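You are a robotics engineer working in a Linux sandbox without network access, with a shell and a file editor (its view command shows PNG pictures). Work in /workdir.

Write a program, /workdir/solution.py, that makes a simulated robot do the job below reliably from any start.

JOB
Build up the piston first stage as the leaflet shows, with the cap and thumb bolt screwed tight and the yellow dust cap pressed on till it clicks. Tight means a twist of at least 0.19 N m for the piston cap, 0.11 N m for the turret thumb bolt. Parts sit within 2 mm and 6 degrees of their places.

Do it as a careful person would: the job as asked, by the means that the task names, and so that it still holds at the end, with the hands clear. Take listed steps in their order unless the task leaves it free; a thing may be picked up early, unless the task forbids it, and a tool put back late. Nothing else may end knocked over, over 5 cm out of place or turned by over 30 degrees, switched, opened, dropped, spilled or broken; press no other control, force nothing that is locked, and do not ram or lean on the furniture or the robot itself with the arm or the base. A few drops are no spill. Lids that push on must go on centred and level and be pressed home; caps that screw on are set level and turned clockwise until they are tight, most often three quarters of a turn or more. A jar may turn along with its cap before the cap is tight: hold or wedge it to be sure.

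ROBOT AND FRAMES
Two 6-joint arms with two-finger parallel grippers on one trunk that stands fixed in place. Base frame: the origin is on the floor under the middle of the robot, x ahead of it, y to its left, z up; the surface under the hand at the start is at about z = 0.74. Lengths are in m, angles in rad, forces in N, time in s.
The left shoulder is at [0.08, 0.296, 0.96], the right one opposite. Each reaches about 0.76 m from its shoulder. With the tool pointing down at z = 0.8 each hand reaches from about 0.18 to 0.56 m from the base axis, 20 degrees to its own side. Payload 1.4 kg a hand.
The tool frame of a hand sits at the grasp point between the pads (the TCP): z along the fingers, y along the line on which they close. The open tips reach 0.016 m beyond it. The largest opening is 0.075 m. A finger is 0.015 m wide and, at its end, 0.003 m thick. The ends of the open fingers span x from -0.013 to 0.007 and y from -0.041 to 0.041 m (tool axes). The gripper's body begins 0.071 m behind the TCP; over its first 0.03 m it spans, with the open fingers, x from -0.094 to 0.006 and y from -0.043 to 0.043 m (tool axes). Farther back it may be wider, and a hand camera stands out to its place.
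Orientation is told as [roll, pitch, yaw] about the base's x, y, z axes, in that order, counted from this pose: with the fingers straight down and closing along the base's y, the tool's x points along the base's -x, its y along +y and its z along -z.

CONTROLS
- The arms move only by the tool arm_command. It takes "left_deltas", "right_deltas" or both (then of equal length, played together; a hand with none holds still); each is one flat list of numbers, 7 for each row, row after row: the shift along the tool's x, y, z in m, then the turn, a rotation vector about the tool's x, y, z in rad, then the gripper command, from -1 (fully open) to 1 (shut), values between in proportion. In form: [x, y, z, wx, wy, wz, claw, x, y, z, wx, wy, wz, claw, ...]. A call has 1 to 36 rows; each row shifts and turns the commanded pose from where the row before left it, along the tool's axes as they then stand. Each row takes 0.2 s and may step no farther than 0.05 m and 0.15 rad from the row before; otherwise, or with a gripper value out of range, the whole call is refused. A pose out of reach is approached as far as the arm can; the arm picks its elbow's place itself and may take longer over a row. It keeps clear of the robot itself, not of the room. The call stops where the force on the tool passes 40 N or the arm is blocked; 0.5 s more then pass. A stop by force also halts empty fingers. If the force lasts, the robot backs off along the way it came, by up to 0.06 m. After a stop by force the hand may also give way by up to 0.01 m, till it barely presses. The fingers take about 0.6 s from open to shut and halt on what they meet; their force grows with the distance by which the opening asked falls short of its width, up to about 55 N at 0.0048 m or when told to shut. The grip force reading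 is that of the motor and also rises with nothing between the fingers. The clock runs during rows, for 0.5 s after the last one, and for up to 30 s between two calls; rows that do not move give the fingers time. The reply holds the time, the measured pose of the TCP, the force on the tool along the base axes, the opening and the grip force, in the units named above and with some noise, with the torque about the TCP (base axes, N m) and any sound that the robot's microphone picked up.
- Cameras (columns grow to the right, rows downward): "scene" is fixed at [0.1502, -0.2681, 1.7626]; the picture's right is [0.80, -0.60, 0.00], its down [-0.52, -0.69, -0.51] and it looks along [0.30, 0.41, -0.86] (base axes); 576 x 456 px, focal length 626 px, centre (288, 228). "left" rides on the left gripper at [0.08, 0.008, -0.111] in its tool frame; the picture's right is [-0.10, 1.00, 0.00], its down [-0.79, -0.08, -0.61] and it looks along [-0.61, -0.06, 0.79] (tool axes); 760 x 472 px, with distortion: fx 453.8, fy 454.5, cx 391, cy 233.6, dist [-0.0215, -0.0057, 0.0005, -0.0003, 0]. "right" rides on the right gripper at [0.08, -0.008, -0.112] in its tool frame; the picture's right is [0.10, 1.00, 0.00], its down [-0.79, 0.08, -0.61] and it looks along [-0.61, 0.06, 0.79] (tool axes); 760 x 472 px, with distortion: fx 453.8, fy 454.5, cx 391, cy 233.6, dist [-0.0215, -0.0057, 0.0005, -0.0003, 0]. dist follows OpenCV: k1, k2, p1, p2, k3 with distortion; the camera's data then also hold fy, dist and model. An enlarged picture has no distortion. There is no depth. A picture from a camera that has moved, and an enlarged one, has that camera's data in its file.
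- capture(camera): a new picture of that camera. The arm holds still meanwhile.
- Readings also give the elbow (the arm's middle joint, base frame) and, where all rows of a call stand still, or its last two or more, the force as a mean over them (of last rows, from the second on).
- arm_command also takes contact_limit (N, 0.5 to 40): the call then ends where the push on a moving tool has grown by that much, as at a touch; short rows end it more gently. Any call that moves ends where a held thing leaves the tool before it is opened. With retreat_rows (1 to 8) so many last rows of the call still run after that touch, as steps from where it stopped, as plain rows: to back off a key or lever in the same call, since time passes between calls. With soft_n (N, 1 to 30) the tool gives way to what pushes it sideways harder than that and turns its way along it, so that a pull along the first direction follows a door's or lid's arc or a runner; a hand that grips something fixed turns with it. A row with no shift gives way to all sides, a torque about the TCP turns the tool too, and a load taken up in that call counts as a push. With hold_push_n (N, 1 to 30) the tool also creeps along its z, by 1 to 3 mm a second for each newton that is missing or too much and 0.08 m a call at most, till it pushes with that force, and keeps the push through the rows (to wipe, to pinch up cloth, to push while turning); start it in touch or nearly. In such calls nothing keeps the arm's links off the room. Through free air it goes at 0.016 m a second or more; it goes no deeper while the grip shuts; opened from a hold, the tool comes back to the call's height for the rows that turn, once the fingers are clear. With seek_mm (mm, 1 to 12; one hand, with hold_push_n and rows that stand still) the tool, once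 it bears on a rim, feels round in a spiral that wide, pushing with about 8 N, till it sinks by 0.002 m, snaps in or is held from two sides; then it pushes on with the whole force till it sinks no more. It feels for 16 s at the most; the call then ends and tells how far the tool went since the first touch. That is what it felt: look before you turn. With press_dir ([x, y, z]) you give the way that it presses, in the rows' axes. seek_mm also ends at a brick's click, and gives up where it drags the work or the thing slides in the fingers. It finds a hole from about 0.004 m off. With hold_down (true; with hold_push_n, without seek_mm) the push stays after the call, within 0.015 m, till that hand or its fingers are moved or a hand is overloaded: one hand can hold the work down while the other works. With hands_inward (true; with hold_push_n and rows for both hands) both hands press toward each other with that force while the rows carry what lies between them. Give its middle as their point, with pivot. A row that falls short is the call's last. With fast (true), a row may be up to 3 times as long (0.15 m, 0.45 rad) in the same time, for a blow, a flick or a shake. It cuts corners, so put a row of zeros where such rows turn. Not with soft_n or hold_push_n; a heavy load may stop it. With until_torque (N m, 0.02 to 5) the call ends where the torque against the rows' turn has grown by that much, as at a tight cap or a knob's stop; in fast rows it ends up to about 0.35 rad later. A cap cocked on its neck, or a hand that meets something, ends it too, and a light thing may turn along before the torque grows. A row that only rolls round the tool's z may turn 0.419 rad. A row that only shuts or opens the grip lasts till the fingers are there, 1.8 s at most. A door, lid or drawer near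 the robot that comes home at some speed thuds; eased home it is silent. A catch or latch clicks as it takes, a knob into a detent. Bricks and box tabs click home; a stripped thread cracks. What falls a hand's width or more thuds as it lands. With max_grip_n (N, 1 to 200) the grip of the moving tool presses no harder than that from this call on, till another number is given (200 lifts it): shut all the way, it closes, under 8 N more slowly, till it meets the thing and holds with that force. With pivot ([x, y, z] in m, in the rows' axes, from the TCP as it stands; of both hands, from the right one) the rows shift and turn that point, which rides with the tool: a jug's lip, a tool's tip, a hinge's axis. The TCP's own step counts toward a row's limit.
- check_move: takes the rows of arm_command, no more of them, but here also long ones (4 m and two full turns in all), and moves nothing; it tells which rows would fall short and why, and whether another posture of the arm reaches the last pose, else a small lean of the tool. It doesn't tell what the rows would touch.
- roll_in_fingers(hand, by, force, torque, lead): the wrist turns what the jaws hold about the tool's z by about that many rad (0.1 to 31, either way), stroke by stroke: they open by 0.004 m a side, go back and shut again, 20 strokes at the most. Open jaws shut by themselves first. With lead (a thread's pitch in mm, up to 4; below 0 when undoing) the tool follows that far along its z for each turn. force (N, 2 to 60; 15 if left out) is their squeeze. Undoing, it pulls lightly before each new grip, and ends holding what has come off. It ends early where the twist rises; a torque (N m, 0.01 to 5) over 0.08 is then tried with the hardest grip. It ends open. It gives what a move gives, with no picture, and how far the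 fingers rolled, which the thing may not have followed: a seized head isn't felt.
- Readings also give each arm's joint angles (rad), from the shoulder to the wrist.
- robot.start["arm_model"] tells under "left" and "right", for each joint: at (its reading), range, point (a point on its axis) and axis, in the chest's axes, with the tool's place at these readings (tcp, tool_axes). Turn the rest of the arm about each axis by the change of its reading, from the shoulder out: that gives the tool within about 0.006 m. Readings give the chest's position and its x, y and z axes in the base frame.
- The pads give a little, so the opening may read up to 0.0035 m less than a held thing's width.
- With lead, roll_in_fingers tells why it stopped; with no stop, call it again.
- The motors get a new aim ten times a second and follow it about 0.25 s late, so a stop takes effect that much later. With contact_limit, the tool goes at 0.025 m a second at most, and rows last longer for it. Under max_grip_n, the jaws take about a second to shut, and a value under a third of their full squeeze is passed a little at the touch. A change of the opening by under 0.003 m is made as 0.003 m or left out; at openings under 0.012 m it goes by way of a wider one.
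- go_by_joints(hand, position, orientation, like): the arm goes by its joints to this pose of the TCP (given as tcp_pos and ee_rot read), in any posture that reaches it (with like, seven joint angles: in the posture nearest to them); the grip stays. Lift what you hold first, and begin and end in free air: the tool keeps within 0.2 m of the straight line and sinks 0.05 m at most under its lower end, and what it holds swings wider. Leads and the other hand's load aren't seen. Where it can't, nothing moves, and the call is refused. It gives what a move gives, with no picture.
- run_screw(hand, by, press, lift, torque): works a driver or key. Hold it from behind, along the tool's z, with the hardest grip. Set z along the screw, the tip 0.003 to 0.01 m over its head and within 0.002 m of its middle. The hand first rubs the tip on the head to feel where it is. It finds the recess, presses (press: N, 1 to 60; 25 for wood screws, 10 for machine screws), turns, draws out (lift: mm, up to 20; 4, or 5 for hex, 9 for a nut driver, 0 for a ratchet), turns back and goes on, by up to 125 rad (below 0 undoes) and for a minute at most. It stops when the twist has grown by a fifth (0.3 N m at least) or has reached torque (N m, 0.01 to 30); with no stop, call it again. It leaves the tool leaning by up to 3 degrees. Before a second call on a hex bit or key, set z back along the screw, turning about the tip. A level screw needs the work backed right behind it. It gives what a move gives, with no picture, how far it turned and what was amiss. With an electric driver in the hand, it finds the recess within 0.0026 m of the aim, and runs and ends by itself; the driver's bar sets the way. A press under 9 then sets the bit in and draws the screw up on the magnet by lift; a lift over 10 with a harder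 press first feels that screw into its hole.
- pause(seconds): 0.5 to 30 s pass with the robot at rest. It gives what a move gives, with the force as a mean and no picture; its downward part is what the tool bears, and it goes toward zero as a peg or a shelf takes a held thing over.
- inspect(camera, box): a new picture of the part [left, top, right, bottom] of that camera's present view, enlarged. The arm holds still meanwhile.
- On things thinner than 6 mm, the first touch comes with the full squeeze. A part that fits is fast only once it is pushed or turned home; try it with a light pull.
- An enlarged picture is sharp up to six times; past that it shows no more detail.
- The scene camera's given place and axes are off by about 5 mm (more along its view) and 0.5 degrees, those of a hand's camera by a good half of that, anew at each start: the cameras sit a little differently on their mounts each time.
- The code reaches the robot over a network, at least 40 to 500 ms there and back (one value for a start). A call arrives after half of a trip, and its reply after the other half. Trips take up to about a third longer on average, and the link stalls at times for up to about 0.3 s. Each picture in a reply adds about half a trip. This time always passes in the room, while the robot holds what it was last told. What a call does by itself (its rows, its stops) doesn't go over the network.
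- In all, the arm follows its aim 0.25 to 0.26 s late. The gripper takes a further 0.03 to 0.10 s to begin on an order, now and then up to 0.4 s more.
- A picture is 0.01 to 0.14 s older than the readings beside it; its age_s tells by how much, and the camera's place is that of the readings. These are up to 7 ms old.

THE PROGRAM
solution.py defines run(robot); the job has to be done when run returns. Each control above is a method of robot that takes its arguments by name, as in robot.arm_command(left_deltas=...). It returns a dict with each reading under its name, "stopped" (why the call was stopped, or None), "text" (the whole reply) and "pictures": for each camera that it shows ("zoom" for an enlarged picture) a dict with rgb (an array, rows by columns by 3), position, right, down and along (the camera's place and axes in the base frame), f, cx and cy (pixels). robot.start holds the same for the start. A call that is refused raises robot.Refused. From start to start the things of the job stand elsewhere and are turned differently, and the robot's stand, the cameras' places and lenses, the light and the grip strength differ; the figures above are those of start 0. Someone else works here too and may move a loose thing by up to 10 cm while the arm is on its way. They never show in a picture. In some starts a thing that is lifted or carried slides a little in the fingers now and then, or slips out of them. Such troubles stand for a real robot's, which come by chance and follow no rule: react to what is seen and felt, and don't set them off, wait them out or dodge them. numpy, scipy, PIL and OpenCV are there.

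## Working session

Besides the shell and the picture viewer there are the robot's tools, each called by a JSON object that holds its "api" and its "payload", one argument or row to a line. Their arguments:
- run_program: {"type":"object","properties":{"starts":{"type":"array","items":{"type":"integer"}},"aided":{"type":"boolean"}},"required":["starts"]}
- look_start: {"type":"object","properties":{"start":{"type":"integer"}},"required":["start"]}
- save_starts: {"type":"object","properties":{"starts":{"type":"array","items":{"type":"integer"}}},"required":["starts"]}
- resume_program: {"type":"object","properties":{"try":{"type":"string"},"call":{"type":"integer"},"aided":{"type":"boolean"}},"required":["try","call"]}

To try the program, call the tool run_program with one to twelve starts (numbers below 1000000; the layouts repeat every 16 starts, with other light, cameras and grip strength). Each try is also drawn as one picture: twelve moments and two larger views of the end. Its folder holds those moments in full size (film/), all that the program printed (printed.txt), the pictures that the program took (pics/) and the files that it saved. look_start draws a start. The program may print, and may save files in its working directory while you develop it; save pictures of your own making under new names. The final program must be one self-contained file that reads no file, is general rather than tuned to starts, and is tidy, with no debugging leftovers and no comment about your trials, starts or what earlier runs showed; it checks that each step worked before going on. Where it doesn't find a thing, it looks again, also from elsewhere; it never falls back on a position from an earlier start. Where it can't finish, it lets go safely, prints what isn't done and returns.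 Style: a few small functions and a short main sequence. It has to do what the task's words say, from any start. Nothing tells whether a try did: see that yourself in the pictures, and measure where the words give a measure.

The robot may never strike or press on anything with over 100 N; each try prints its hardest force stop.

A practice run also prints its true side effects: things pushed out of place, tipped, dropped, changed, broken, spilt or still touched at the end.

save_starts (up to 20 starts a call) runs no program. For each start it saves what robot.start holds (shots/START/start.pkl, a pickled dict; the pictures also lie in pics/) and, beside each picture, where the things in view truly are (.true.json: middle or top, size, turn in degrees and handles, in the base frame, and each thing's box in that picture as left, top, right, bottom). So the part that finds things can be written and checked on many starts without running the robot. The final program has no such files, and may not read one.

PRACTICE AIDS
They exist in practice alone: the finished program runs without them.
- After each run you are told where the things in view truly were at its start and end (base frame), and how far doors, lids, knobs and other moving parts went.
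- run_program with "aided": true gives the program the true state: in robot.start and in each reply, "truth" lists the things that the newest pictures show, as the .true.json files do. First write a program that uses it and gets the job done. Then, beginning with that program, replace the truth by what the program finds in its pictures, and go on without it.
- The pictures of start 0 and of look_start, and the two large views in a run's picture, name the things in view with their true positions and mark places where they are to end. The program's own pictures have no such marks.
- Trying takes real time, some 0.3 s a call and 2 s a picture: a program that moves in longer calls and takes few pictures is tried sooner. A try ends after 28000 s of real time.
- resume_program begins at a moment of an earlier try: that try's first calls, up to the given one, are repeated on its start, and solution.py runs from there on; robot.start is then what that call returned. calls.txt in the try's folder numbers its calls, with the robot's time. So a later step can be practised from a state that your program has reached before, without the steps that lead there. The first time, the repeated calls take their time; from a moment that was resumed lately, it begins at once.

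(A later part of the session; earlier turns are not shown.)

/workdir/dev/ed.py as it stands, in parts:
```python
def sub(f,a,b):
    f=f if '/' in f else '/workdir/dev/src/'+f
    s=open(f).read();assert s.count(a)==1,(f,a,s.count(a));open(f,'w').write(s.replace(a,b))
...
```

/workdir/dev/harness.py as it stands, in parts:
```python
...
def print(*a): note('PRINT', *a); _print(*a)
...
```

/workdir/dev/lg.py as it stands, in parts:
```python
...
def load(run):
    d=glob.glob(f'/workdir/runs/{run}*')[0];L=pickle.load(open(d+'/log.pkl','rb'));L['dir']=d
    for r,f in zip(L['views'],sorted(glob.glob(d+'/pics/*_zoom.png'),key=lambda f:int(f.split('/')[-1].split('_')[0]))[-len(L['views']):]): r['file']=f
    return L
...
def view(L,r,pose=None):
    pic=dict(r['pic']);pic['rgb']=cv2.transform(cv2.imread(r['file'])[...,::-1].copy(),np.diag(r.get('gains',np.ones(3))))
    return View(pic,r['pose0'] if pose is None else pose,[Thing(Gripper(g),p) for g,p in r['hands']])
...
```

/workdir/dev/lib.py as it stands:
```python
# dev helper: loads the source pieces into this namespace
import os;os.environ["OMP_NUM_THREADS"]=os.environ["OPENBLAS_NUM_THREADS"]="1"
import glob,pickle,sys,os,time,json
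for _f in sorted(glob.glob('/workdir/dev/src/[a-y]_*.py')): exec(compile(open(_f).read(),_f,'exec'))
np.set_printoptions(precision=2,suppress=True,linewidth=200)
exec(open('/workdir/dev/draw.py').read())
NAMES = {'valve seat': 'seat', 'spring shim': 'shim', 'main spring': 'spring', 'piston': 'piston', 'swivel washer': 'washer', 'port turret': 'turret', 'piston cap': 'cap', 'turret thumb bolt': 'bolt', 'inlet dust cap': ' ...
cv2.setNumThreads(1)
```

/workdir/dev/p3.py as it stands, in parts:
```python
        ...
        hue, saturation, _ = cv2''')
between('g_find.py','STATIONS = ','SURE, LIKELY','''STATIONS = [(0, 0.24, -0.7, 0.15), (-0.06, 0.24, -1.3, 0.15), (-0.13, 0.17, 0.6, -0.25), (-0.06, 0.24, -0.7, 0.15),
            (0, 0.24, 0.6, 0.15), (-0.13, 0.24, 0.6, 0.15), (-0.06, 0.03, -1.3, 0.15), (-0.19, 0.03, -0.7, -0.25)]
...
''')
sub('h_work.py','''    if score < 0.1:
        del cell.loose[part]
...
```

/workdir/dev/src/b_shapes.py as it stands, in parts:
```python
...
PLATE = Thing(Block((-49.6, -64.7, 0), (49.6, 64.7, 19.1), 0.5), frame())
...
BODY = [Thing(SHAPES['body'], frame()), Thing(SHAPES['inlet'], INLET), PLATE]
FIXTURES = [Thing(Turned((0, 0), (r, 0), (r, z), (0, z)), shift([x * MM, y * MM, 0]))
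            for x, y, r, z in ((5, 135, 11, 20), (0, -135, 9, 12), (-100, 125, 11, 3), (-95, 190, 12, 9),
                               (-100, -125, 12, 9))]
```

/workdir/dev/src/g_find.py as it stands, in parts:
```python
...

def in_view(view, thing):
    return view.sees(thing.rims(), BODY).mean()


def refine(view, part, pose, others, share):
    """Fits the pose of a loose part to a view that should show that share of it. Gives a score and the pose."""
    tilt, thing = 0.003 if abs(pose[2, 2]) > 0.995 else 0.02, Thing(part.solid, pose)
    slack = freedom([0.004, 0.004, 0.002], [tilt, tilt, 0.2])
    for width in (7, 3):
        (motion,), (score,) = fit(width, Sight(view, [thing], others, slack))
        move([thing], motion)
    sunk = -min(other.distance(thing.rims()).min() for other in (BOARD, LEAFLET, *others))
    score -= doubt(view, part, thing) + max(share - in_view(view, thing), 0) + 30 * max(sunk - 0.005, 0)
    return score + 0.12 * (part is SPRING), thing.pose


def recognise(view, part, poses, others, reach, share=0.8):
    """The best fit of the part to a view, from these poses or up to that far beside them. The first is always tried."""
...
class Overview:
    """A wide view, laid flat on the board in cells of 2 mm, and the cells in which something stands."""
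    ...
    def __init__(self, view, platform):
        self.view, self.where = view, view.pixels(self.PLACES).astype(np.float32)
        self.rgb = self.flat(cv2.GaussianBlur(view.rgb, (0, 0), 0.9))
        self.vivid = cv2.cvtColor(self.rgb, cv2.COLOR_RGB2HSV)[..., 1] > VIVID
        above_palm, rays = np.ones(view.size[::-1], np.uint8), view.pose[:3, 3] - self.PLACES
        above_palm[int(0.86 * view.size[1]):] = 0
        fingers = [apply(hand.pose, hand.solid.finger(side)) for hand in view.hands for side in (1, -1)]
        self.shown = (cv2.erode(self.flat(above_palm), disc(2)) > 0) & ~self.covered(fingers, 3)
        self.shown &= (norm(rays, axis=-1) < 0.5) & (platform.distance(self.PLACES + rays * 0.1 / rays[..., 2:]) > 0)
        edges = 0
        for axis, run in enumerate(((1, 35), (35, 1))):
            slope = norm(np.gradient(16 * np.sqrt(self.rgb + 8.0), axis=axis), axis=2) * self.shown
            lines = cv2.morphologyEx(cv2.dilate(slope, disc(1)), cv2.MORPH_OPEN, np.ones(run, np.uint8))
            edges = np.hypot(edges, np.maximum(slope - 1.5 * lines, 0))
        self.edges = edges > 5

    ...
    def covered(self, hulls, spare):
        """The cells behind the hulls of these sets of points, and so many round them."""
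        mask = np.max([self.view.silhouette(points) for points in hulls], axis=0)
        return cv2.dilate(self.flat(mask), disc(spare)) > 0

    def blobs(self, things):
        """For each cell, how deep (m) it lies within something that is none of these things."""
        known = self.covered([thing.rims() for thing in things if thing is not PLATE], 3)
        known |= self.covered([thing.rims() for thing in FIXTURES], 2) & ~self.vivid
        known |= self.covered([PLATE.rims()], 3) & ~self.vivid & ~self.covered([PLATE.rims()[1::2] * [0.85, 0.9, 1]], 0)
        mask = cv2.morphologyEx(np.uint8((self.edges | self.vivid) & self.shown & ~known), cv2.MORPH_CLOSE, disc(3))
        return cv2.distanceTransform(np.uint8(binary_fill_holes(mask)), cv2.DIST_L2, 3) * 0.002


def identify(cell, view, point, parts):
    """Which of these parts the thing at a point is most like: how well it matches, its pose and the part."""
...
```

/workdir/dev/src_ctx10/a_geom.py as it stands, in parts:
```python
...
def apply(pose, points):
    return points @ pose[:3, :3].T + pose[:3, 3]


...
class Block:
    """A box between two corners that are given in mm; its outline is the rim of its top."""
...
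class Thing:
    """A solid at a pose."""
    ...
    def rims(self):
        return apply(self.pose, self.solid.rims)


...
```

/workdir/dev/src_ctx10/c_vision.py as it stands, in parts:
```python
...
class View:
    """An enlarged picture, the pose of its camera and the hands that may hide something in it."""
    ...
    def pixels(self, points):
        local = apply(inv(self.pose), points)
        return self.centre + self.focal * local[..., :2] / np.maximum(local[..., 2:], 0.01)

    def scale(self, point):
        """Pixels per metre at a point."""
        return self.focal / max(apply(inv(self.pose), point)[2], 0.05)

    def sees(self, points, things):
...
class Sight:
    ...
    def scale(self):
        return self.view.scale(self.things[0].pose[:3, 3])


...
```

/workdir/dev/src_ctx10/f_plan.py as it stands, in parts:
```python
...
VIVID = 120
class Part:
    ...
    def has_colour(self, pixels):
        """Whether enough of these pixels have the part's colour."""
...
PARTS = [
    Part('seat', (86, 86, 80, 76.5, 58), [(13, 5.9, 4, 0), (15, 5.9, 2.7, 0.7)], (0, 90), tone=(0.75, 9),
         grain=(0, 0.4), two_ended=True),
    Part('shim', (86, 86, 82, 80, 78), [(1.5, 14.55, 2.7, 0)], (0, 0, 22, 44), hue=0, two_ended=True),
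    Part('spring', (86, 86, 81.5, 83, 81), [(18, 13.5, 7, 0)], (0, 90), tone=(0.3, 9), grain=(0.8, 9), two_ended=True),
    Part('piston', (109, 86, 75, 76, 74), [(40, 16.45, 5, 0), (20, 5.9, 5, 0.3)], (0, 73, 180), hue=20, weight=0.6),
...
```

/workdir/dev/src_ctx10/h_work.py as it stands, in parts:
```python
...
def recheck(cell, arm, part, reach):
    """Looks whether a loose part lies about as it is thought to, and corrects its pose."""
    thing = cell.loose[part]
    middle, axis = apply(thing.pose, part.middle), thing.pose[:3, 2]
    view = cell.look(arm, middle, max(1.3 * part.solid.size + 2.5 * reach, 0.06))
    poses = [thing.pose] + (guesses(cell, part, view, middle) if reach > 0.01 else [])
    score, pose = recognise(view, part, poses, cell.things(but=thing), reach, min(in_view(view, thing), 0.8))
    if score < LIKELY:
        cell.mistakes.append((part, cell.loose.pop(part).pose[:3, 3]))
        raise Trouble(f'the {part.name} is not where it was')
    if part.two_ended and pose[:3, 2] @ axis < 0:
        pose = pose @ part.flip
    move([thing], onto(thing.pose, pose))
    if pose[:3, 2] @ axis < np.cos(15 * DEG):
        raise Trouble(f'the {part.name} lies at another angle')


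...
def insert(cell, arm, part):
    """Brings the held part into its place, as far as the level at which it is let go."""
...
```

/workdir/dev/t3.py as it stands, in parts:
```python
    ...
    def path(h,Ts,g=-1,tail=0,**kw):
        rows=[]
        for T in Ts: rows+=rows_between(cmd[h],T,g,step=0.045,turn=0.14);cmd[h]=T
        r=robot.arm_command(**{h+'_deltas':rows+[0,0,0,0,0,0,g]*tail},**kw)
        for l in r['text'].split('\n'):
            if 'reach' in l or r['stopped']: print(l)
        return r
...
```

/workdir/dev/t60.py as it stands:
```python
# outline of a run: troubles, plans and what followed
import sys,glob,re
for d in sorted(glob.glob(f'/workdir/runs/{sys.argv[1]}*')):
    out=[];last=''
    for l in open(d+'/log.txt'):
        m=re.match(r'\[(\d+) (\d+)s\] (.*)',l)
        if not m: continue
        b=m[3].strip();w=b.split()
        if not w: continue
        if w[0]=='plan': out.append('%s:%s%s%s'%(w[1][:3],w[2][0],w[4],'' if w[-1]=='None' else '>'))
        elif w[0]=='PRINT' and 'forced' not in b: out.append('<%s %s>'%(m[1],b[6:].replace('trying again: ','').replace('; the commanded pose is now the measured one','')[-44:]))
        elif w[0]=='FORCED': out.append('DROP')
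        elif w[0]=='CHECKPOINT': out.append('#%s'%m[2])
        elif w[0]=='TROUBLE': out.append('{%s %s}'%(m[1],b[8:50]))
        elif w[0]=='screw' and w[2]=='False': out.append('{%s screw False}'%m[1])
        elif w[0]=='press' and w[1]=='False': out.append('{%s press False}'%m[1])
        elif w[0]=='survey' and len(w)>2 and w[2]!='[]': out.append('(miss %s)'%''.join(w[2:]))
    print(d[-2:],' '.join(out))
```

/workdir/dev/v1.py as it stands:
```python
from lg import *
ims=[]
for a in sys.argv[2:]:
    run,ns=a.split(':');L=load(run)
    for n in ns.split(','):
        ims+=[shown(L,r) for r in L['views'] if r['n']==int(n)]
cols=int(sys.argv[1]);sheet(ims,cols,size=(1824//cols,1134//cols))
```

View /workdir/m.png

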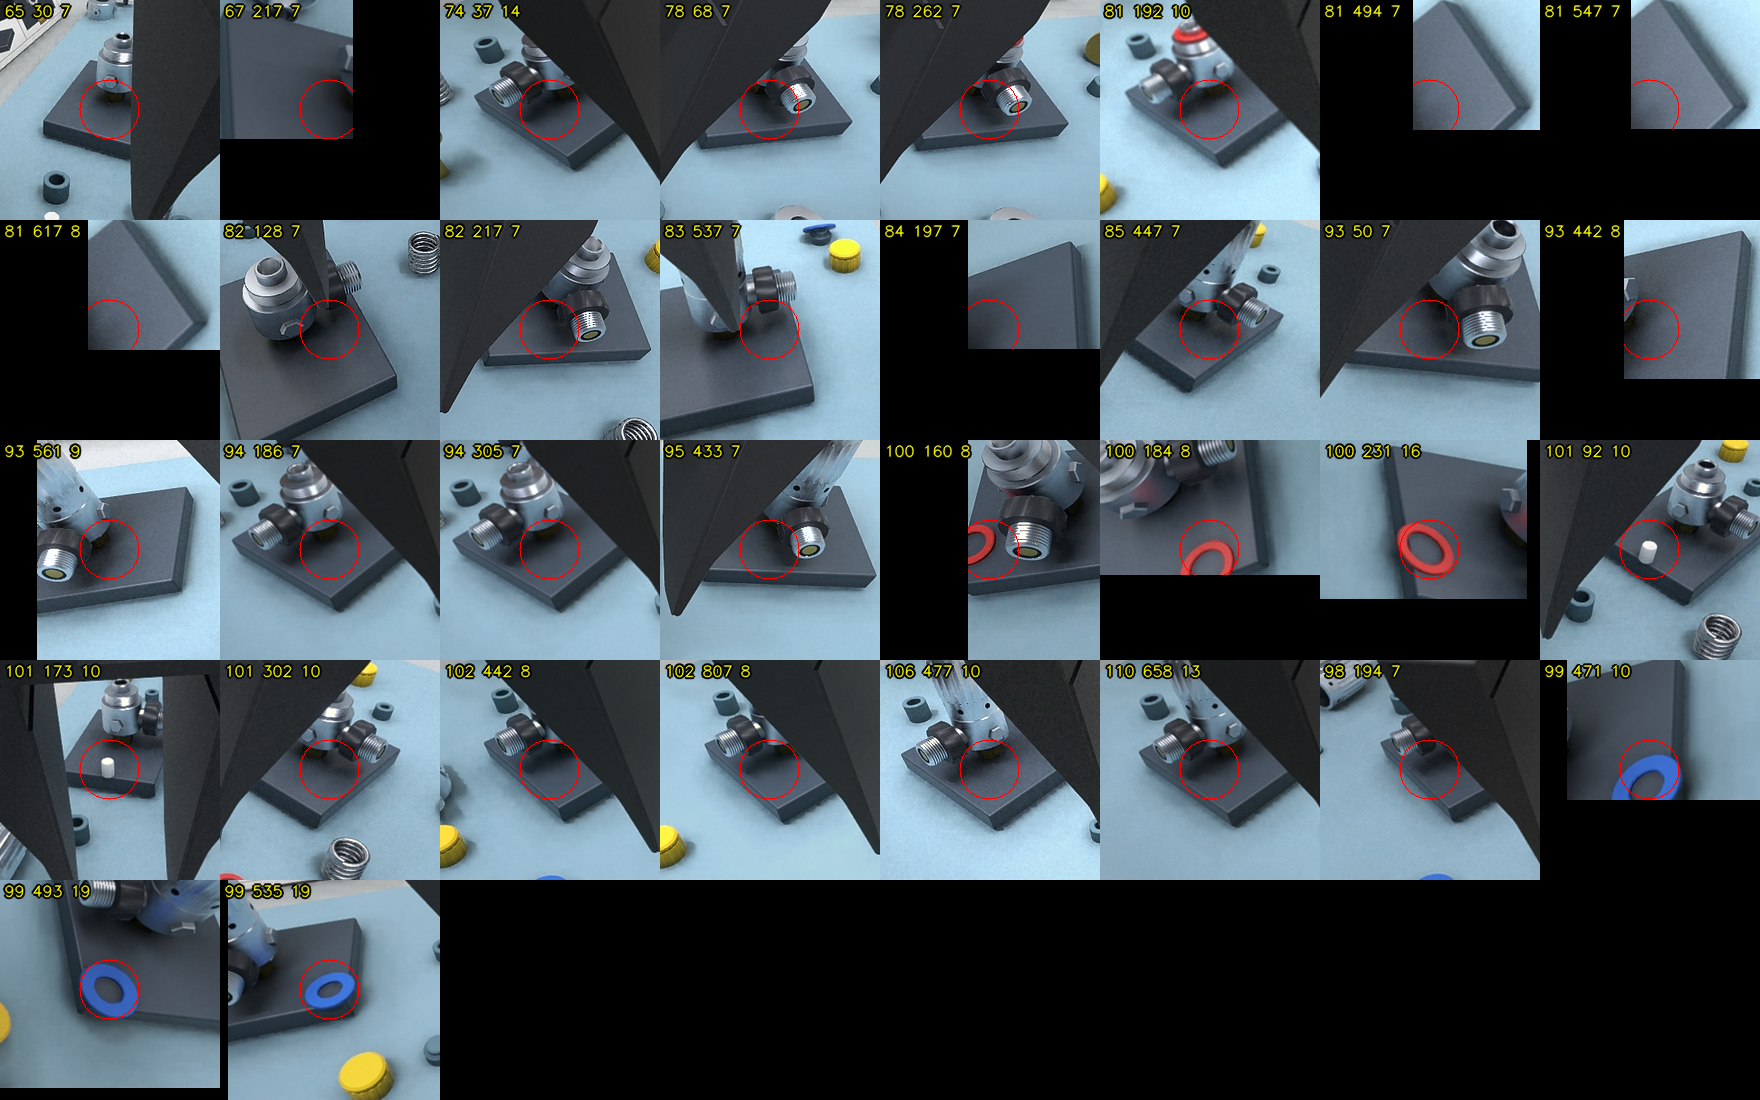

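```bash
cd /workdir; cat > /tmp/ed1.py <<'E'
import sys;sys.path.insert(0,'/workdir/dev')
from ed import *
sub('g_find.py',"""        known |= self.covered([PLATE.rims()], 3) & ~self.vivid & ~self.covered([PLATE.rims()[1::2] * [0.85, 0.9, 1]], 0)
""","""        rim = ~self.covered([PLATE.rims()[1::2] * [0.85, 0.9, 1]], 0)
        known |= self.covered([PLATE.rims()], 3) & (self.dark | rim & ~self.vivid)
""")
sub('g_find.py',"""        self.vivid = cv2.cvtColor(self.rgb, cv2.COLOR_RGB2HSV)[..., 1] > VIVID
""","""        _, saturation, value = cv2.split(cv2.cvtColor(self.rgb, cv2.COLOR_RGB2HSV))
        self.vivid, self.dark = saturation > VIVID, value < 0.45 * np.percentile(view.rgb, 85)
""")
E
python3 /tmp/ed1.py; python3 dev/t71.py
```

```text
37 1044
```

View /workdir/m.png

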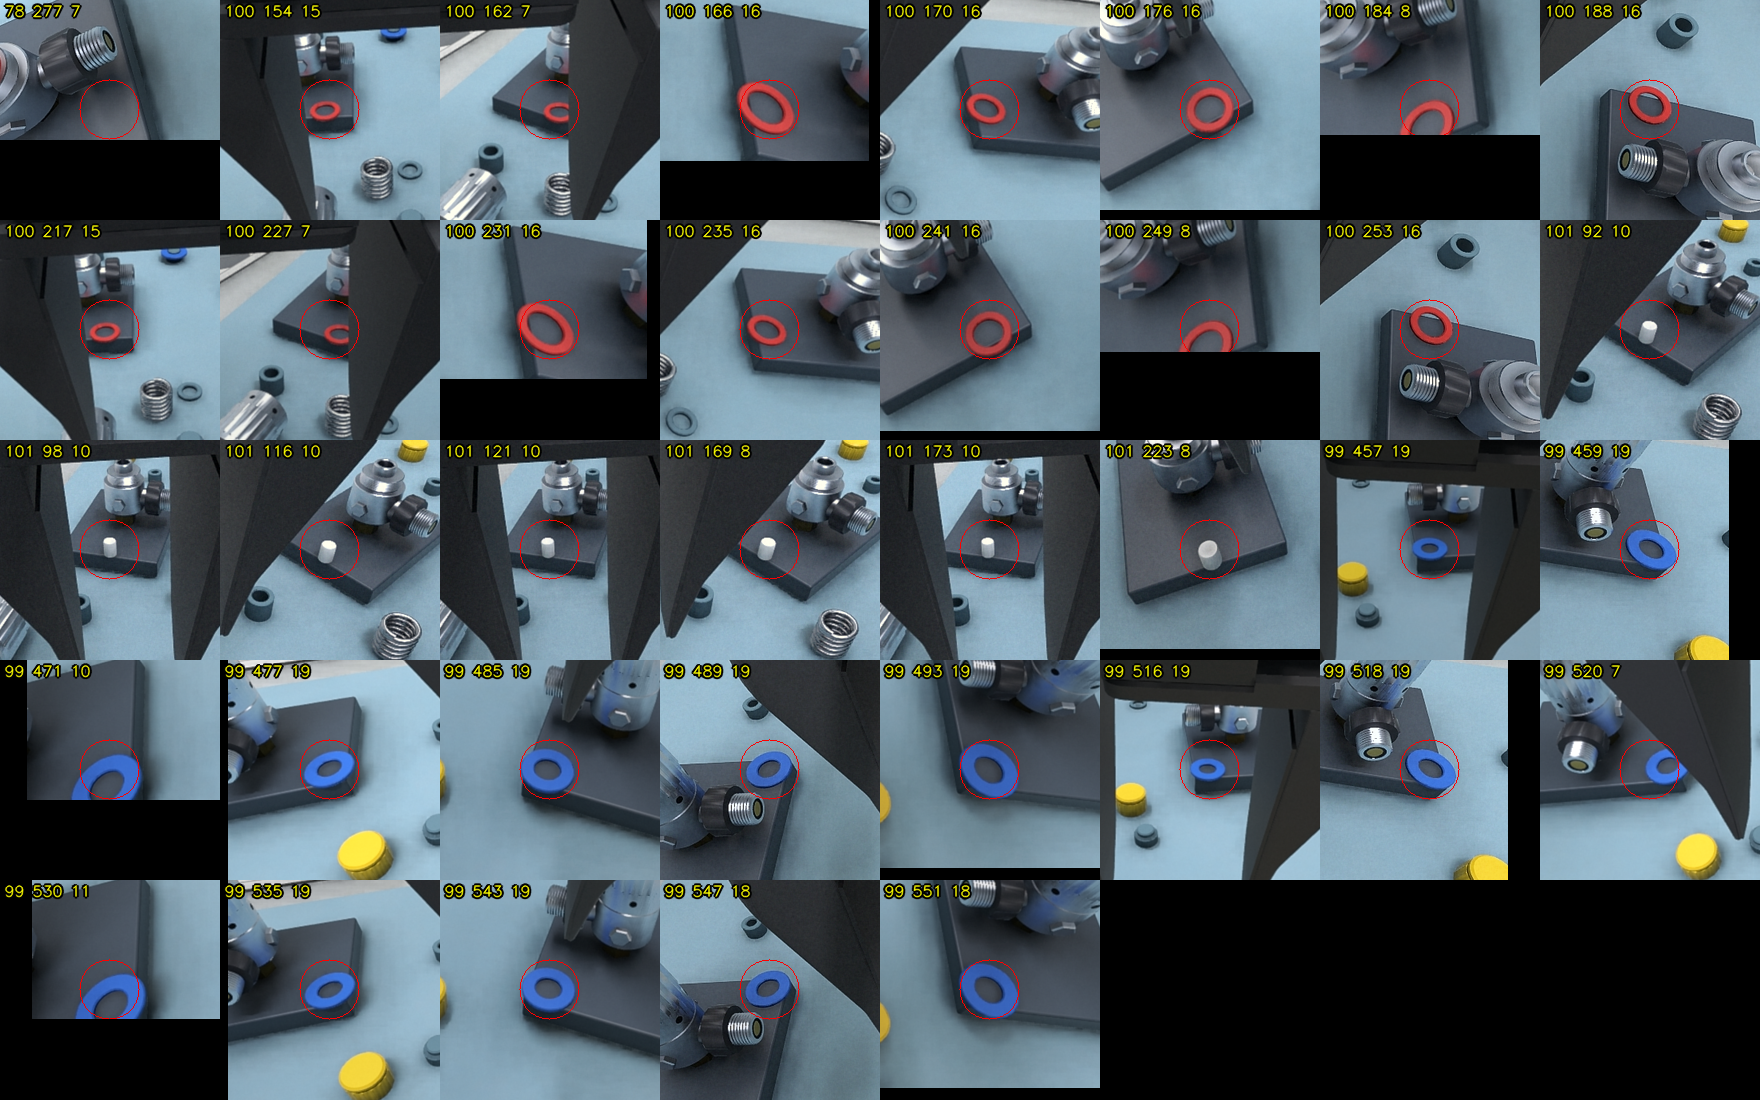

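```bash
cd /workdir; cat > dev/t72.py <<'E'
from lg import *
PART={p.name:p for p in PARTS}
class C:
    elusive=set();mistakes=[]
    def things(s,but=None): return [*s.stack,*FIXTURES]
def zoomed(v,p,span):
    z=np.clip(v.size[1]/(v.scale(p)*span),1,6);u=v.pixels(p);M=np.array([[z,0,v.size[0]/2-z*u[0]],[0,z,v.size[1]/2-z*u[1]]])
    pic=dict(rgb=cv2.warpAffine(v.rgb,M,tuple(v.size.tolist()),flags=cv2.INTER_CUBIC,borderMode=cv2.BORDER_REPLICATE),f=v.focal*z,cx=(M@[*v.centre,1])[0]+.5,cy=(M@[*v.centre,1])[1]+.5)
    return View(pic,v.pose,v.hands)
for run,name,ns in (('023_start100','shim',(154,166,170,176,188)),('023_start101','seat',(92,98,116,223)),('023_start99','washer',(457,459,477,485,489,493))):
    L=load(run)
    for n in ns:
        r=[r for r in L['views'] if r['n']==n][0];v=view(L,r);o=Overview(v,Thing(Block((-400,-450,0),(170,450,874)),r['base']))
        c=C();c.stack=[*BODY,*things(r['stack'][3:])]
        dep=o.blobs([*c.stack,*things(r['known'])])*o.covered([PLATE.rims()],0);p=o.PLACES[np.unravel_index(dep.argmax(),dep.shape)]
        sc,pose,part=identify(c,zoomed(v,p,.06+2.5*dep.max()),p,[PART[name]])
        print(run,n,name,'%.2f'%sc,apply(pose,part.middle)*1000,pose[:3,2],part.has_colour(o.rgb[norm(o.PLACES-p,axis=-1)<.014]))
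E
python3 dev/t72.py; grep -v "station\|  settle\|  creep" runs/023_start101/log.txt | awk -F'[][ ]' '$2>80 && $2<260' | grep -v "recognise" | cut -c1-170; grep "recognise seat" runs/023_start101/log.txt | awk '$5>0.2' | cut -c1-120
```

```text
023_start100 154 shim 0.16 [-25.69  59.32  23.66] [-0.  0.  1.] True
023_start100 166 shim 0.43 [-25.38  56.63  20.96] [ 0. -0.  1.] True
023_start100 170 shim 0.05 [-30.54  57.4   19.97] [-0.32  0.17  0.93] True
023_start100 176 shim 0.30 [-23.11  56.2   22.56] [0. 0. 1.] True
023_start100 188 shim 0.29 [-22.69  59.58  18.5 ] [ 0. -0.  1.] True
023_start101 92 seat 0.52 [-9.   70.26 34.8 ] [-0.  0.  1.] True
023_start101 98 seat 0.44 [-8.26 68.98 33.87] [-0.  0.  1.] True
023_start101 116 seat 0.51 [-5.9  67.42 32.48] [-0.  0.  1.] True
023_start101 223 seat 0.57 [-3.47 62.75 31.81] [0. 0. 1.] True
023_start99 457 washer 0.27 [-39.2  -58.96  26.36] [ 0. -0.  1.] True
023_start99 459 washer 0.41 [-41.69 -53.22  20.55] [ 0. -0.  1.] True
023_start99 477 washer 0.28 [-39.44 -54.57  24.27] [-0.  0.  1.] True
023_start99 485 washer -0.08 [-39.03 -48.9   18.27] [ 0. -0.  1.] True
023_start99 489 washer 0.42 [-38.11 -53.06  23.74] [ 0. -0.  1.] True
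023_start99 493 washer 0.34 [-37.75 -54.23  24.45] [-0.  0.  1.] True
[86 174s] seen_at_place seat right 69.38 sc 0.55 true [-2. 62. 20.]
[90 183s] bore_is_filled False [0.13 2.42]
[90 183s] put_away left
[103 197s] survey missing []
[103 197s] plan seat left lean -38 w 12 cost 8.46 None
[108 218s] PRINT trying again: the seat lies at another angle
[108 218s] plan seat left lean 68 w 12 cost 12.42 None
[111 228s] PRINT trying again: the seat lies at another angle
[111 228s] plan seat left lean -0 w 12 cost 9.37 None
[114 240s] PRINT trying again: the seat is not where it was
[162 311s] survey missing []
[162 311s] plan seat left lean -82 w 12 cost 15.36 None
[167 329s] PRINT trying again: the seat is not where it was
[242 464s] survey missing []
[242 464s] plan seat left lean 23 w 12 cost 0.42 None
[253 490s] pick gap 10.80 of 11.80
[257 504s] watch xyz [ -1.03  -1.01 102.7 ] tilt [-0.68 -0.05] load [-5.76 -0.03 22.82] 12 sc [0.52 0.51] err [-0.1 -0.  -0.3]
[36 58s]   recognise seat 0.58 [-24. 236.   9.] [-0.  0.  1.] err [-0.4 -0.8  0.6]
[71 146s]   recognise seat 0.70 [-25. 237.   6.] [-0.  0.  1.] err [-1.   0.5 -1.9]
[73 150s]   recognise seat 0.63 [-25. 236.   6.] [-0.  0.  1.] err [-1.  -1.2 -2.4]
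[103 197s]   recognise seat 0.36 [ 45. 208.  12.] [ 0. -0.  1.] err [ 47.3 146.1 -16. ]
[108 218s]   recognise seat 0.28 [ 49. 211.   8.] [0.95 0.31 0.  ] err [ 50.8 149.1 -20.4]
[111 228s]   recognise seat 0.29 [ 54. 213.   4.] [-0. -0.  1.] err [ 55.5 151.4 -23.7]
[127 253s]   recognise seat 0.41 [ 47. 207.  10.] [ 0. -0.  1.] err [ 49.5 144.5 -18. ]
[162 311s]   recognise seat 0.36 [ 47. 166.   6.] [-0.01  1.    0.01] err [ 49.1 104.2 -22.4]
[187 354s]   recognise seat 0.21 [-238. -309.   -7.] [-0.83  0.55  0.  ] err [-236.3 -370.9  -35.1]
[216 401s]   recognise seat 0.42 [ 47. 166.   7.] [-0.01  1.    0.01] err [ 48.6 104.1 -20.6]
[217 401s]   recognise seat 0.32 [-253.  314.   -3.] [ 1.   -0.02  0.04] err [-250.9  251.9  -31.2]
[232 446s]   recognise seat 0.22 [-277.  106.   -1.] [-0.01  1.    0.  ] err [-275.4   43.5  -29.1]
[234 446s]   recognise seat 0.22 [-279.  106.   -7.] [ 0.  1. -0.] err [-277.3   43.9  -35.4]
[242 464s]   recognise seat 0.56 [-2. 61. 30.] [-0. -0.  1.] err [-0.3 -0.8  1.9]
[247 479s]   recognise seat 0.66 [-6. 59. 28.] [-0. -0.  1.] err [-3.5 -2.8  0.1]
[249 483s]   recognise seat 0.64 [-6. 59. 28.] [ 0. -0.  1.] err [-4.2 -2.7 -0.4]
```

```bash
cd /workdir; python3 dev/v1.py 3 023_start101:103,127,162,216,108,111; grep -n "recognise" runs/023_start101/log.txt | awk '$5>0.35' | head -14 | cut -c1-120
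```

```text
3:[31 58s]   recognise cap 0.50 [-168.   96.   19.] [-0.96  0.28 -0.01] err [-2.5  0.5 -1.6]
6:[32 58s]   recognise turret 0.54 [-130.  -43.   10.] [ 0. -0.  1.] err [-5.   1.2 -0.5]
8:[33 58s]   recognise spring 0.62 [-89.  92.  16.] [-0.  0.  1.] err [-3.3  3.   1.5]
10:[34 58s]   recognise shim 0.56 [-96. 189.  10.] [ 0. -0.  1.] err [-0.7 -0.5 -0.5]
12:[36 58s]   recognise seat 0.58 [-24. 236.   9.] [-0.  0.  1.] err [-0.4 -0.8  0.6]
16:[39 75s]   recognise dust 0.59 [  54. -184.    8.] [ 0. -0.  1.] err [-1.1  3.6 -2.5]
17:[40 75s]   recognise washer 0.57 [-103. -126.   12.] [ 0. -0.  1.] err [-2.5 -0.6  1.8]
20:[44 84s]   recognise piston 0.72 [-163.  258.   24.] [0. 0. 1.] err [-0.6  1.8  2.3]
24:[48 90s]   recognise bolt 0.52 [-136. -266.   15.] [ 0. -0.  1.] err [-0.3 -1.8  2.9]
28:[53 106s]   recognise cap 0.46 [-167.   96.   19.] [-0.96  0.27 -0.  ] err [-2.3  1.2 -2.1]
30:[58 117s]   recognise cap 0.47 [-168.   95.   19.] [-0.96  0.27 -0.  ] err [-2.7  0.  -2. ]
38:[71 146s]   recognise seat 0.70 [-25. 237.   6.] [-0.  0.  1.] err [-1.   0.5 -1.9]
40:[73 150s]   recognise seat 0.63 [-25. 236.   6.] [-0.  0.  1.] err [-1.  -1.2 -2.4]
59:[103 197s]   recognise seat 0.36 [ 45. 208.  12.] [ 0. -0.  1.] err [ 47.3 146.1 -16. ]
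```

View /workdir/m.png

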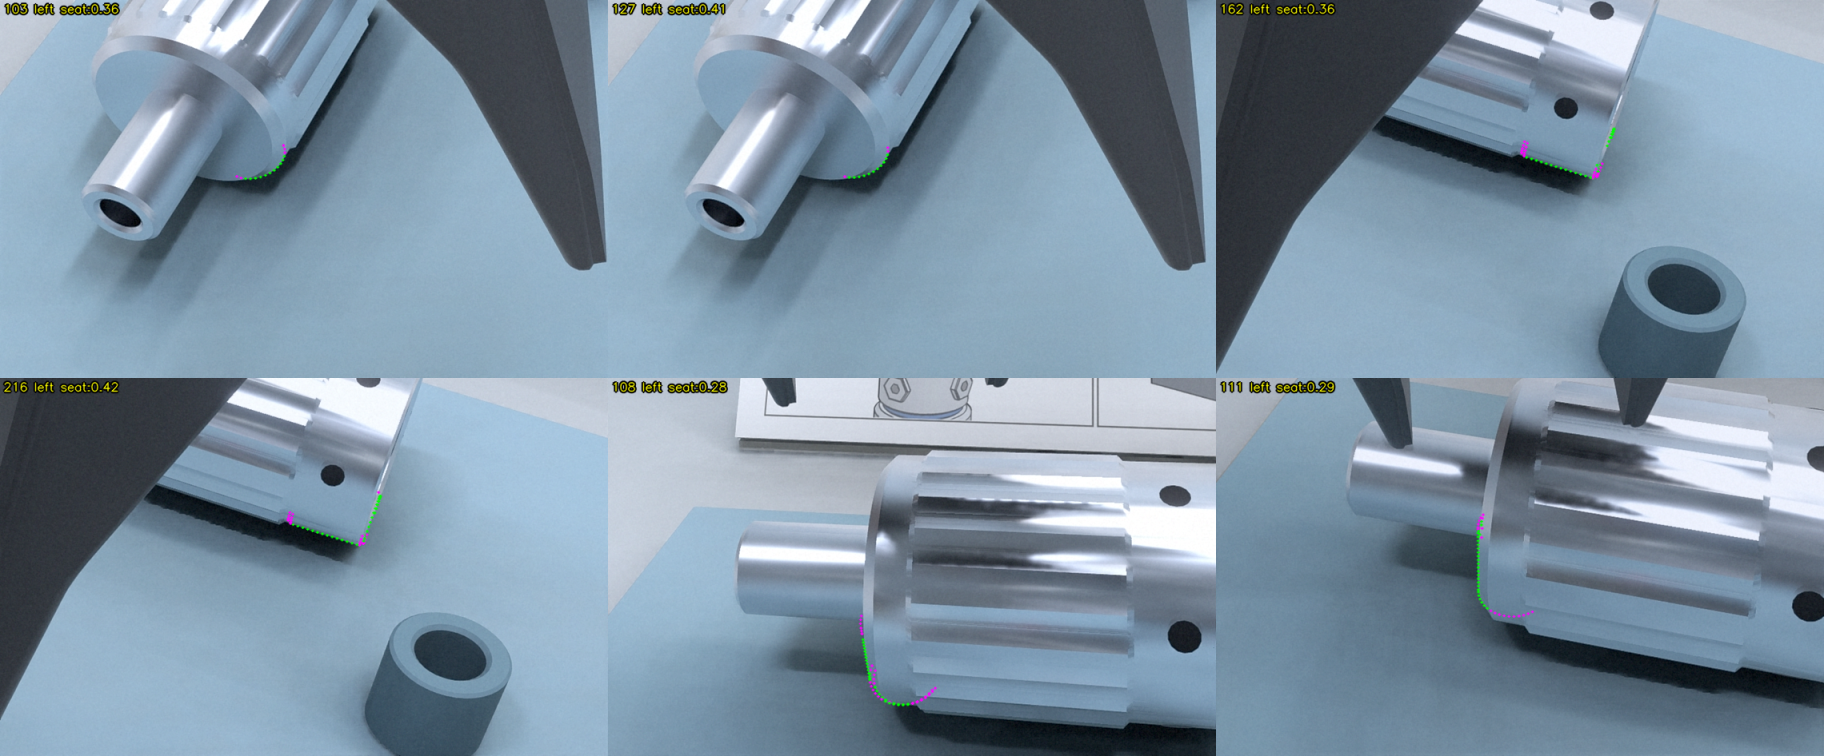

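```bash
cd /workdir; cat > /tmp/ed1.py <<'E'
import sys;sys.path.insert(0,'/workdir/dev')
from ed import *
sub('g_find.py',"""def in_view(view, thing):
    return view.sees(thing.rims(), BODY).mean()
""","""def in_view(view, thing, others):
    return view.sees(thing.rims(), [other for other in others if other not in FIXTURES]).mean()
""")
sub('g_find.py',"max(share - in_view(view, thing), 0)","max(share - in_view(view, thing, others), 0)")
sub('h_work.py',"""    score, pose = recognise(view, part, poses, cell.things(but=thing), reach, min(in_view(view, thing), 0.8))
""","""    others = cell.things(but=thing)
    score, pose = recognise(view, part, poses, others, reach, min(in_view(view, thing, others), 0.8))
""")
E
python3 /tmp/ed1.py; cat dev/t37.py; python3 dev/t60.py 023 | cut -c1-900 | head -40
```

```text
# offline: new recognise on the survey blobs and on recheck views of run 020
from sv import *
import lib
out=[]
PLAT=lambda L,r:Thing(Block((-400,-450,0),(170,450,874)),r['base'])
for s in map(int,sys.argv[1:]):
    L=load(f'020_start{s}');T,B=labelled(L);last=None;t=time.time();nb=0
    for st,r,n,d in B:
        if st is not last: ov=Overview(view(L,st),PLAT(L,st));last=st;seen=set()
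        dist=norm(Overview.PLACES-r['point'],axis=-1)
        if n in seen or not ov.shown[dist<0.002].any() or r['blob']<0.0065:
            if n and n not in seen: out.append(dict(s=s,n=r['n'],label=n,part=None,blob=r['blob']))
            continue
        if n: seen.add(n)
        v=view(L,r);nb+=1
        for p in PARTS:
            if p.has_colour(ov.rgb[dist<0.014]) and 0.6*p.solid.radius<r['blob']<2*p.solid.radius+0.008:
                sc,pose=recognise(v,p,guesses(p,v,r['point']),BODY+FIXTURES,0.02)
                out.append(dict(s=s,n=r['n'],label=n,part=p.name,score=sc,pose=pose,err=apply(pose,p.middle)-T[p.name][0],tilt=T[p.name][1],blob=r['blob']))
    print(s,nb,time.time()-t,flush=True)
pickle.dump(out,open(f'/tmp/sw_{sys.argv[1]}.pkl','wb'))
00 #110 cap:l90> sea:l-23 #207 shi:l-15 DROP (miss ['shim']) (miss ['shim']) <253 the shim is nowhere to be seen> <255 ing, piston, cap, washer, turret, bolt, dust>
01 #90 cap:l98> sea:l-7 DROP sea:l-38 <108 the seat lies at another angle> sea:l68 <111 the seat lies at another angle> sea:l-0 <114 the seat is not where it was> sea:l-82 <167 the seat is not where it was> sea:l23 #548 shi:l-0 DROP shi:l-38 <300 the shim is not where it was> shi:l-0 #644 spr:l-7 #699 pis:l-15 #760 cap:l-60 #1109 was:l-15 DROP was:r-30 #1212 tur:l-15 #1279 bol:l-30 #1619 dus:r-52> dus:r75 #1763 <881 all parts are mounted>
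02 #232 cap:l-112> sea:l-38 #323 shi:l-30 DROP shi:l-52 #436 spr:r-82 <271 the right arm fell short> spr:r-82 <274 the right arm fell short> spr:r-82 <277 the right arm fell short> spr:r-82 <280 the right arm fell short> spr:l90> spr:l-60 #543 pis:l-30 #592 cap:r60 <364 the cap is not where it was> cap:l-82 <433  4 (left hand): the held thing left the tool> cap:r52 <494 the cap is not where it was> cap:l-75 #1268 was:r-23 DROP was:r-45 #1366 tur:r-23 <753 the turret lies at another angle> tur:r-112> <756 the turret is not where it was> tur:r-23 <799 the turret lies at another angle> tur:r-112> <802 the turret is not where it was> tur:r-82 <858 the right arm fell short> tur:r-82 <861 the right arm fell short> tur:r-82 <864 the right arm fell short> tur:r-82 <867 the right arm fell short> tur:r-82 <870 the right arm fell short> tur:r-82 <873 the right arm fell short> tur:r-82 <876 the righ
04 #96 cap:l82> sea:r-23 #211 shi:r-0 DROP shi:l-23 <143 the left arm cannot reach there> shi:r-0 #399 spr:l-23 #490 pis:l-30 #568 cap:r45 #835 was:r-7 DROP was:r-30 #949 tur:r-15 DROP tur:l-112> tur:l-60 <515  5 (left hand): the held thing left the tool> tur:r45 <525 the turret lies at another angle> tur:l-82 <537 18 (left hand): the held thing left the tool> tur:l-30 #1248 bol:r-15 #1604 dus:l-52> dus:l75 #1780 <847 all parts are mounted>
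05 #69 sea:l-23 #127 shi:l-23 DROP shi:l-45 #188 spr:l-30 #237 pis:l-30 DROP pis:l-30 #335 cap:l60 <246 the left arm fell short> cap:l38 #673 was:l-30 DROP was:r-45 #770 tur:r-45 #831 bol:l-38 #1160 dus:r-52 #1252 <768 all parts are mounted>
06 #89 cap:l-60> <60 no free way for the left arm> cap:l-90> sea:r23 #225 shi:l-15 DROP shi:r7 #332 spr:r-0 #379 pis:r-7 <197 the piston is not where it was> pis:r45 #460 cap:l-60 #692 was:r-0 DROP was:r-30 <384 the washer is not seen in the fingers> was:r-0 #842 tur:r7 #903 bol:r-15 DROP bol:r7 #1257 dus:r-52> dus:r-82 <655 the right hand is held up> dus:l90 #1485 <727 all parts are mounted>
08 #79 sea:r-0 #141 shi:r-0 DROP shi:l-0 <119  8 (left hand): the held thing left the tool> shi:l-30 #273 spr:r-0 DROP spr:r-23 #359 pis:l-23 #415 cap:l-75 #648 was:r-0 DROP was:r-30 #728 tur:r-15 #792 bol:r-15 #1072 dus:l-52> dus:l90 #1211 <663 all parts are mounted>
10 #168 sea:r-0 #230 shi:r-0 DROP shi:l-23 #302 spr:r-7 #348 pis:r-15 #391 cap:l60 #611 was:r-7 DROP was:r-30 #686 tur:r-15 <395 the turret is not where it was> tur:r7 #758 bol:l-30 #1053 dus:r52> DROP (miss ['dust']) (miss ['dust']) <694 the dust is nowhere to be seen> <696 not done: dust>
96 #68 cap:l-90> sea:l-23 #156 shi:l-23 DROP shi:l-45 <118 the shim is not where it was> shi:l-23 <208 the shim does not go in> shi:l15 #363 spr:l-30 #426 pis:l-30 DROP pis:l-82 #579 cap:l-60 #880 was:l-30 DROP was:l-30 #963 tur:l-30 #1015 bol:l-38 #1331 dus:r30 #1434 <896 all parts are mounted>
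97 #75 cap:l112> sea:r-15 #174 shi:r-7 DROP shi:l-45 #293 spr:r-7 #339 pis:r15 #388 cap:r45 #609 was:r-7 DROP was:r-38 <402 the washer is not seen in the fingers> was:r7 #750 tur:r-15 #798 bol:r-15 #1090 dus:l-52> DROP dus:r-60> dus:r90 #1281 <734 all parts are mounted>
98 #79 sea:l-23 #171 shi:l-15 DROP shi:r45 #270 spr:r-7 DROP spr:r-82 #375 pis:l-142> pis:r60 <245 the piston lies at another angle> pis:r38 #500 cap:l-68 #769 was:r-15 DROP was:r-38 #853 tur:r-15 #907 bol:r-15 #1230 dus:r-52> dus:r75 #1378 <760 all parts are mounted>
99 #148 cap:l45> sea:l-38 #267 shi:l-30 DROP shi:l-30 #341 spr:r75 #402 pis:l-30 #457 cap:l-38 #722 was:l-30 DROP (miss ['washer']) (miss ['washer']) <551 the washer is nowhere to be seen> <553 not done: washer, turret, bolt, dust>
```

```bash
cd /workdir; awk -F'[][ ]' '$2>118 && $2<235' runs/023_start96/log.txt | grep -v "station\|  settle\|recognise [^s]" | cut -c1-165 | head -60; echo; awk -F'[][ ]' '$2>640 && $2<660' runs/023_start106/log.txt | cut -c1-165; echo;  awk -F'[][ ]' '$2>128 && $2<160' runs/023_start104/log.txt | cut -c1-165
```

```text
[121 191s]   recognise shim 0.65 [-60. 185.   1.] [-0.  0.  1.] err [-1.1  0.2  0.1]
[121 191s] survey missing []
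[121 191s] plan shim left lean -23 w 29 cost 7.52 None
[124 197s]   recognise shim 0.54 [-61. 185.   0.] [ 0. -0.  1.] err [-2.1 -0.  -0.5]
[126 200s]   recognise shim 0.47 [-61. 184.   0.] [ 0. -0.  1.] err [-2.2 -0.8 -0.5]
[128 203s]   creep [  0.    -0.01 -13.8 ] went [  0.25  -0.09 -11.1 ]
[130 206s] pick gap 27.00 of 29.10
[134 214s] watch xyz [  0.58  -1.15 101.09] tilt [ 0.24 -0.36] load [ 3.77 -0.06 16.31] -23 sc [0.24 0.62] err [-0.4 -0.2 -0.4]
[141 225s] watch xyz [-0.28 -0.8  91.48] tilt [0.24 0.04] load [ 3.82 -0.08 16.32] -23 sc [0.62] err [-0.3  0.2 -0. ]
[145 229s] watch xyz [ 0.03 -0.54 89.84] tilt [0.19 0.06] load [ 3.82 -0.09 16.27] -23 sc [0.6] err [0.  0.5 0.3]
[148 234s]   creep [-0.   -0.   -8.84] went [ 1.05 -1.18 -4.34]
[150 234s] watch xyz [ 1.76 -1.54 85.89] tilt [0.1  0.02] load [ 3.86 -0.09 16.25] -23 sc [0.62] err [-0.2 -0.5  0.4]
[153 236s] watch xyz [ 2.73 -2.3  95.75] tilt [0.1  0.09] load [ 3.82 -0.09 16.34] -23 sc [0.59] err [-0.3 -0.3  0.2]
[156 239s] watch xyz [ 0.37  0.24 91.44] tilt [0.07 0.1 ] load [ 3.82 -0.11 16.34] -24 sc [0.6] err [ 0.4  0.2 -0.1]
[159 243s]   creep [ -0.    -0.   -10.44] went [ 1.14 -0.67 -6.75]
[161 243s] watch xyz [ 1.6  -0.61 85.16] tilt [ 2.94 -1.57] load [ 3.91 -0.12 16.5 ] -27 sc [0.45] err [-0.3  0.4 -0.3]
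[164 246s] watch xyz [ 2.25 -1.16 94.43] tilt [ 4.23 -2.22] load [ 3.82 -0.06 16.53] -29 sc [0.6] err [ 0.4 -0.2 -0.1]
[168 250s] watch xyz [-0.07  0.3  91.31] tilt [0.07 0.07] load [ 3.94 -0.06 16.4 ] -29 sc [0.59] err [-0.1  0.3 -0.2]
[171 255s]   creep [ -0.    -0.   -10.31] went [ 1.25 -1.08 -6.56]
[173 255s] watch xyz [ 1.23 -0.35 84.94] tilt [ 5.33 -2.9 ] load [ 4.33 -0.01 16.19] -35 sc [0.32 0.37 0.61] err [0.4 0.6 0.4]
[176 257s] watch xyz [ 1.84 -1.93 93.66] tilt [ 5.47 -2.63] load [ 4.24 -0.01 16.31] -35 sc [0.59] err [-0.   0.   0.1]
[183 268s] watch xyz [ 1.36  0.98 90.42] tilt [ 0.08 -0.03] load [ 4.23 -0.01 16.29] -35 sc [0.63] err [ 0.4 -0.  -0.1]
[187 272s] watch xyz [-0.39 -0.48 90.61] tilt [-0.    0.06] load [ 4.22 -0.04 16.29] -35 sc [0.62] err [-0.4  0.5  0.1]
[190 277s]   creep [-0.   -0.   -9.61] went [ 5.07 -3.43 -5.11]
[192 277s] watch xyz [ 5.09 -4.39 86.02] tilt [-0.62  0.3 ] load [ 4.32 -0.03 16.25] -36 sc [0.6] err [ 0.1 -0.4 -0.5]
[195 279s] watch xyz [ 4.7  -4.15 90.81] tilt [-0.06 -0.09] load [ 4.26 -0.09 16.28] -36 sc [0.59] err [-0.3 -0.2  0.3]
[200 286s] watch xyz [ 0.3  -0.13 90.25] tilt [-0.11  0.17] load [ 4.28 -0.07 16.25] -36 sc [0.63] err [ 0.3 -0.1 -0.3]
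[203 290s]   creep [-0.   -0.   -9.25] went [ 0.46 -0.88 -5.98]
[205 290s] watch xyz [ 1.49 -0.88 84.98] tilt [ 1.93 -1.14] load [ 4.   -0.03 16.54] -39 sc [0.46] err [0.5 0.1 0.5]
[208 292s] watch xyz [ 2.66 -1.57 94.92] tilt [ 3.58 -2.19] load [ 4.3  -0.07 16.56] -41 sc [0.59] err [ 0.8  0.4 -0.6]
[208 292s] PRINT trying again: the shim does not go in
[217 308s]   creep [-0.   -0.   -9.49] went [ 4.05 -3.2  -8.54]
[219 310s] set_down shim
[219 310s] put_away left
[219 310s] plan shim left lean 15 w 29 cost 6.95 None
[222 317s]   recognise shim 0.63 [-111.   37.    1.] [-0.01  0.01  1.  ] err [-0.7 -0.9  0.4]
[224 320s]   recognise shim 0.59 [-110.   38.    2.] [-0.01  0.02  1.  ] err [-0.1 -0.1  0.6]
[227 325s]   creep [  0.23  -0.13 -14.54] went [  0.05  -0.26 -11.61]
[229 328s] pick gap 27.00 of 29.10
[234 344s] watch xyz [ 0.32  0.28 99.4 ] tilt [-0.78 -0.48] load [-0.59  0.   17.06] -0 sc [0.44 0.65] err [ 0.3  0.3 -0.1]

[641 1305s]   recognise dust 0.48 [ -47. -213.   12.] [-0.02 -1.    0.  ] err [-2.1 -0.3 -2.7]
[644 1313s]   settle 3 [-1.7  0.8 -0.2] sag [  6.  -8. -20.  18. -11.   9.]
[645 1313s]   recognise dust 0.46 [ -47. -215.   12.] [-0.03 -1.    0.01] err [-1.8 -1.7 -2.7]
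[646 1316s]   settle 1 [-0.7   0.48 -0.33] sag [  6.  -9. -20.  18. -12.   8.]
[647 1318s]   creep [  0.17  -0.   -13.68] went [ -0.71   0.1  -13.68]
[649 1322s] pick gap 27.60 of 28.40
[654 1340s] watch xyz [ 6.7  10.5  60.35] tilt [-0.75 -0.4 ] load [15.79  0.03 12.83] -74 sc [0.59 0.54] err [-0.3  0.4  0.3]
[655 1345s]   settle 1 [2.46 8.01 8.84] sag [  3.  -5. -10.   9.  -6.   4.]
[655 1345s] PRINT trying again: the right hand is held up

[129 268s]   recognise shim 0.56 [-98. 189.  11.] [0.24 0.07 0.97] err [-3.8 -1.6 -1.6]
[131 273s]   settle 2 [-0.47 -0.84 -0.11] sag [ 1. -1. -7.  1.  3.  2.]
[132 275s]   creep [  0.06  -0.11 -13.89] went [  0.13   0.11 -13.69]
[134 279s] pick gap 27.80 of 29.10
[138 288s] watch xyz [  0.16   0.42 103.77] tilt [-1.85  1.1 ] load [ 2.06 -0.01 12.1 ] -21 sc [0.28 0.45] err [0.1 0.4 0.3]
[141 297s]   settle 3 [ 0.21  0.2  -0.77] sag [ 3. -1. -6.  2.  2.  3.]
[143 297s] watch xyz [ 0.6   0.11 90.23] tilt [-5.99  5.74] load [ 2.08  0.02 11.85] -12 sc [0.26 0.28 0.24 0.45] err [-0.6  0.3 -0.3]
[143 297s]   settle 0 [-0.65  1.31 -0.2 ] sag [ 3. -1. -6.  2.  2.  3.]
[143 297s] PRINT trying again: the left arm cannot reach there
[148 312s]   settle 1 [ 0.42 -0.21  1.51] sag [ 2.  0. -7.  3.  1.  4.]
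[150 315s]   creep [ -0.    -0.   -13.51] went [ 0.31  1.28 -7.89]
[152 318s] set_down shim
[152 318s] put_away left
[152 318s] plan shim right lean -0 w 29 cost 5.27 None
[157 331s]   recognise shim 0.61 [-116.  -48.    1.] [-0.  0.  1.] err [-2.1  0.4  0.5]
```

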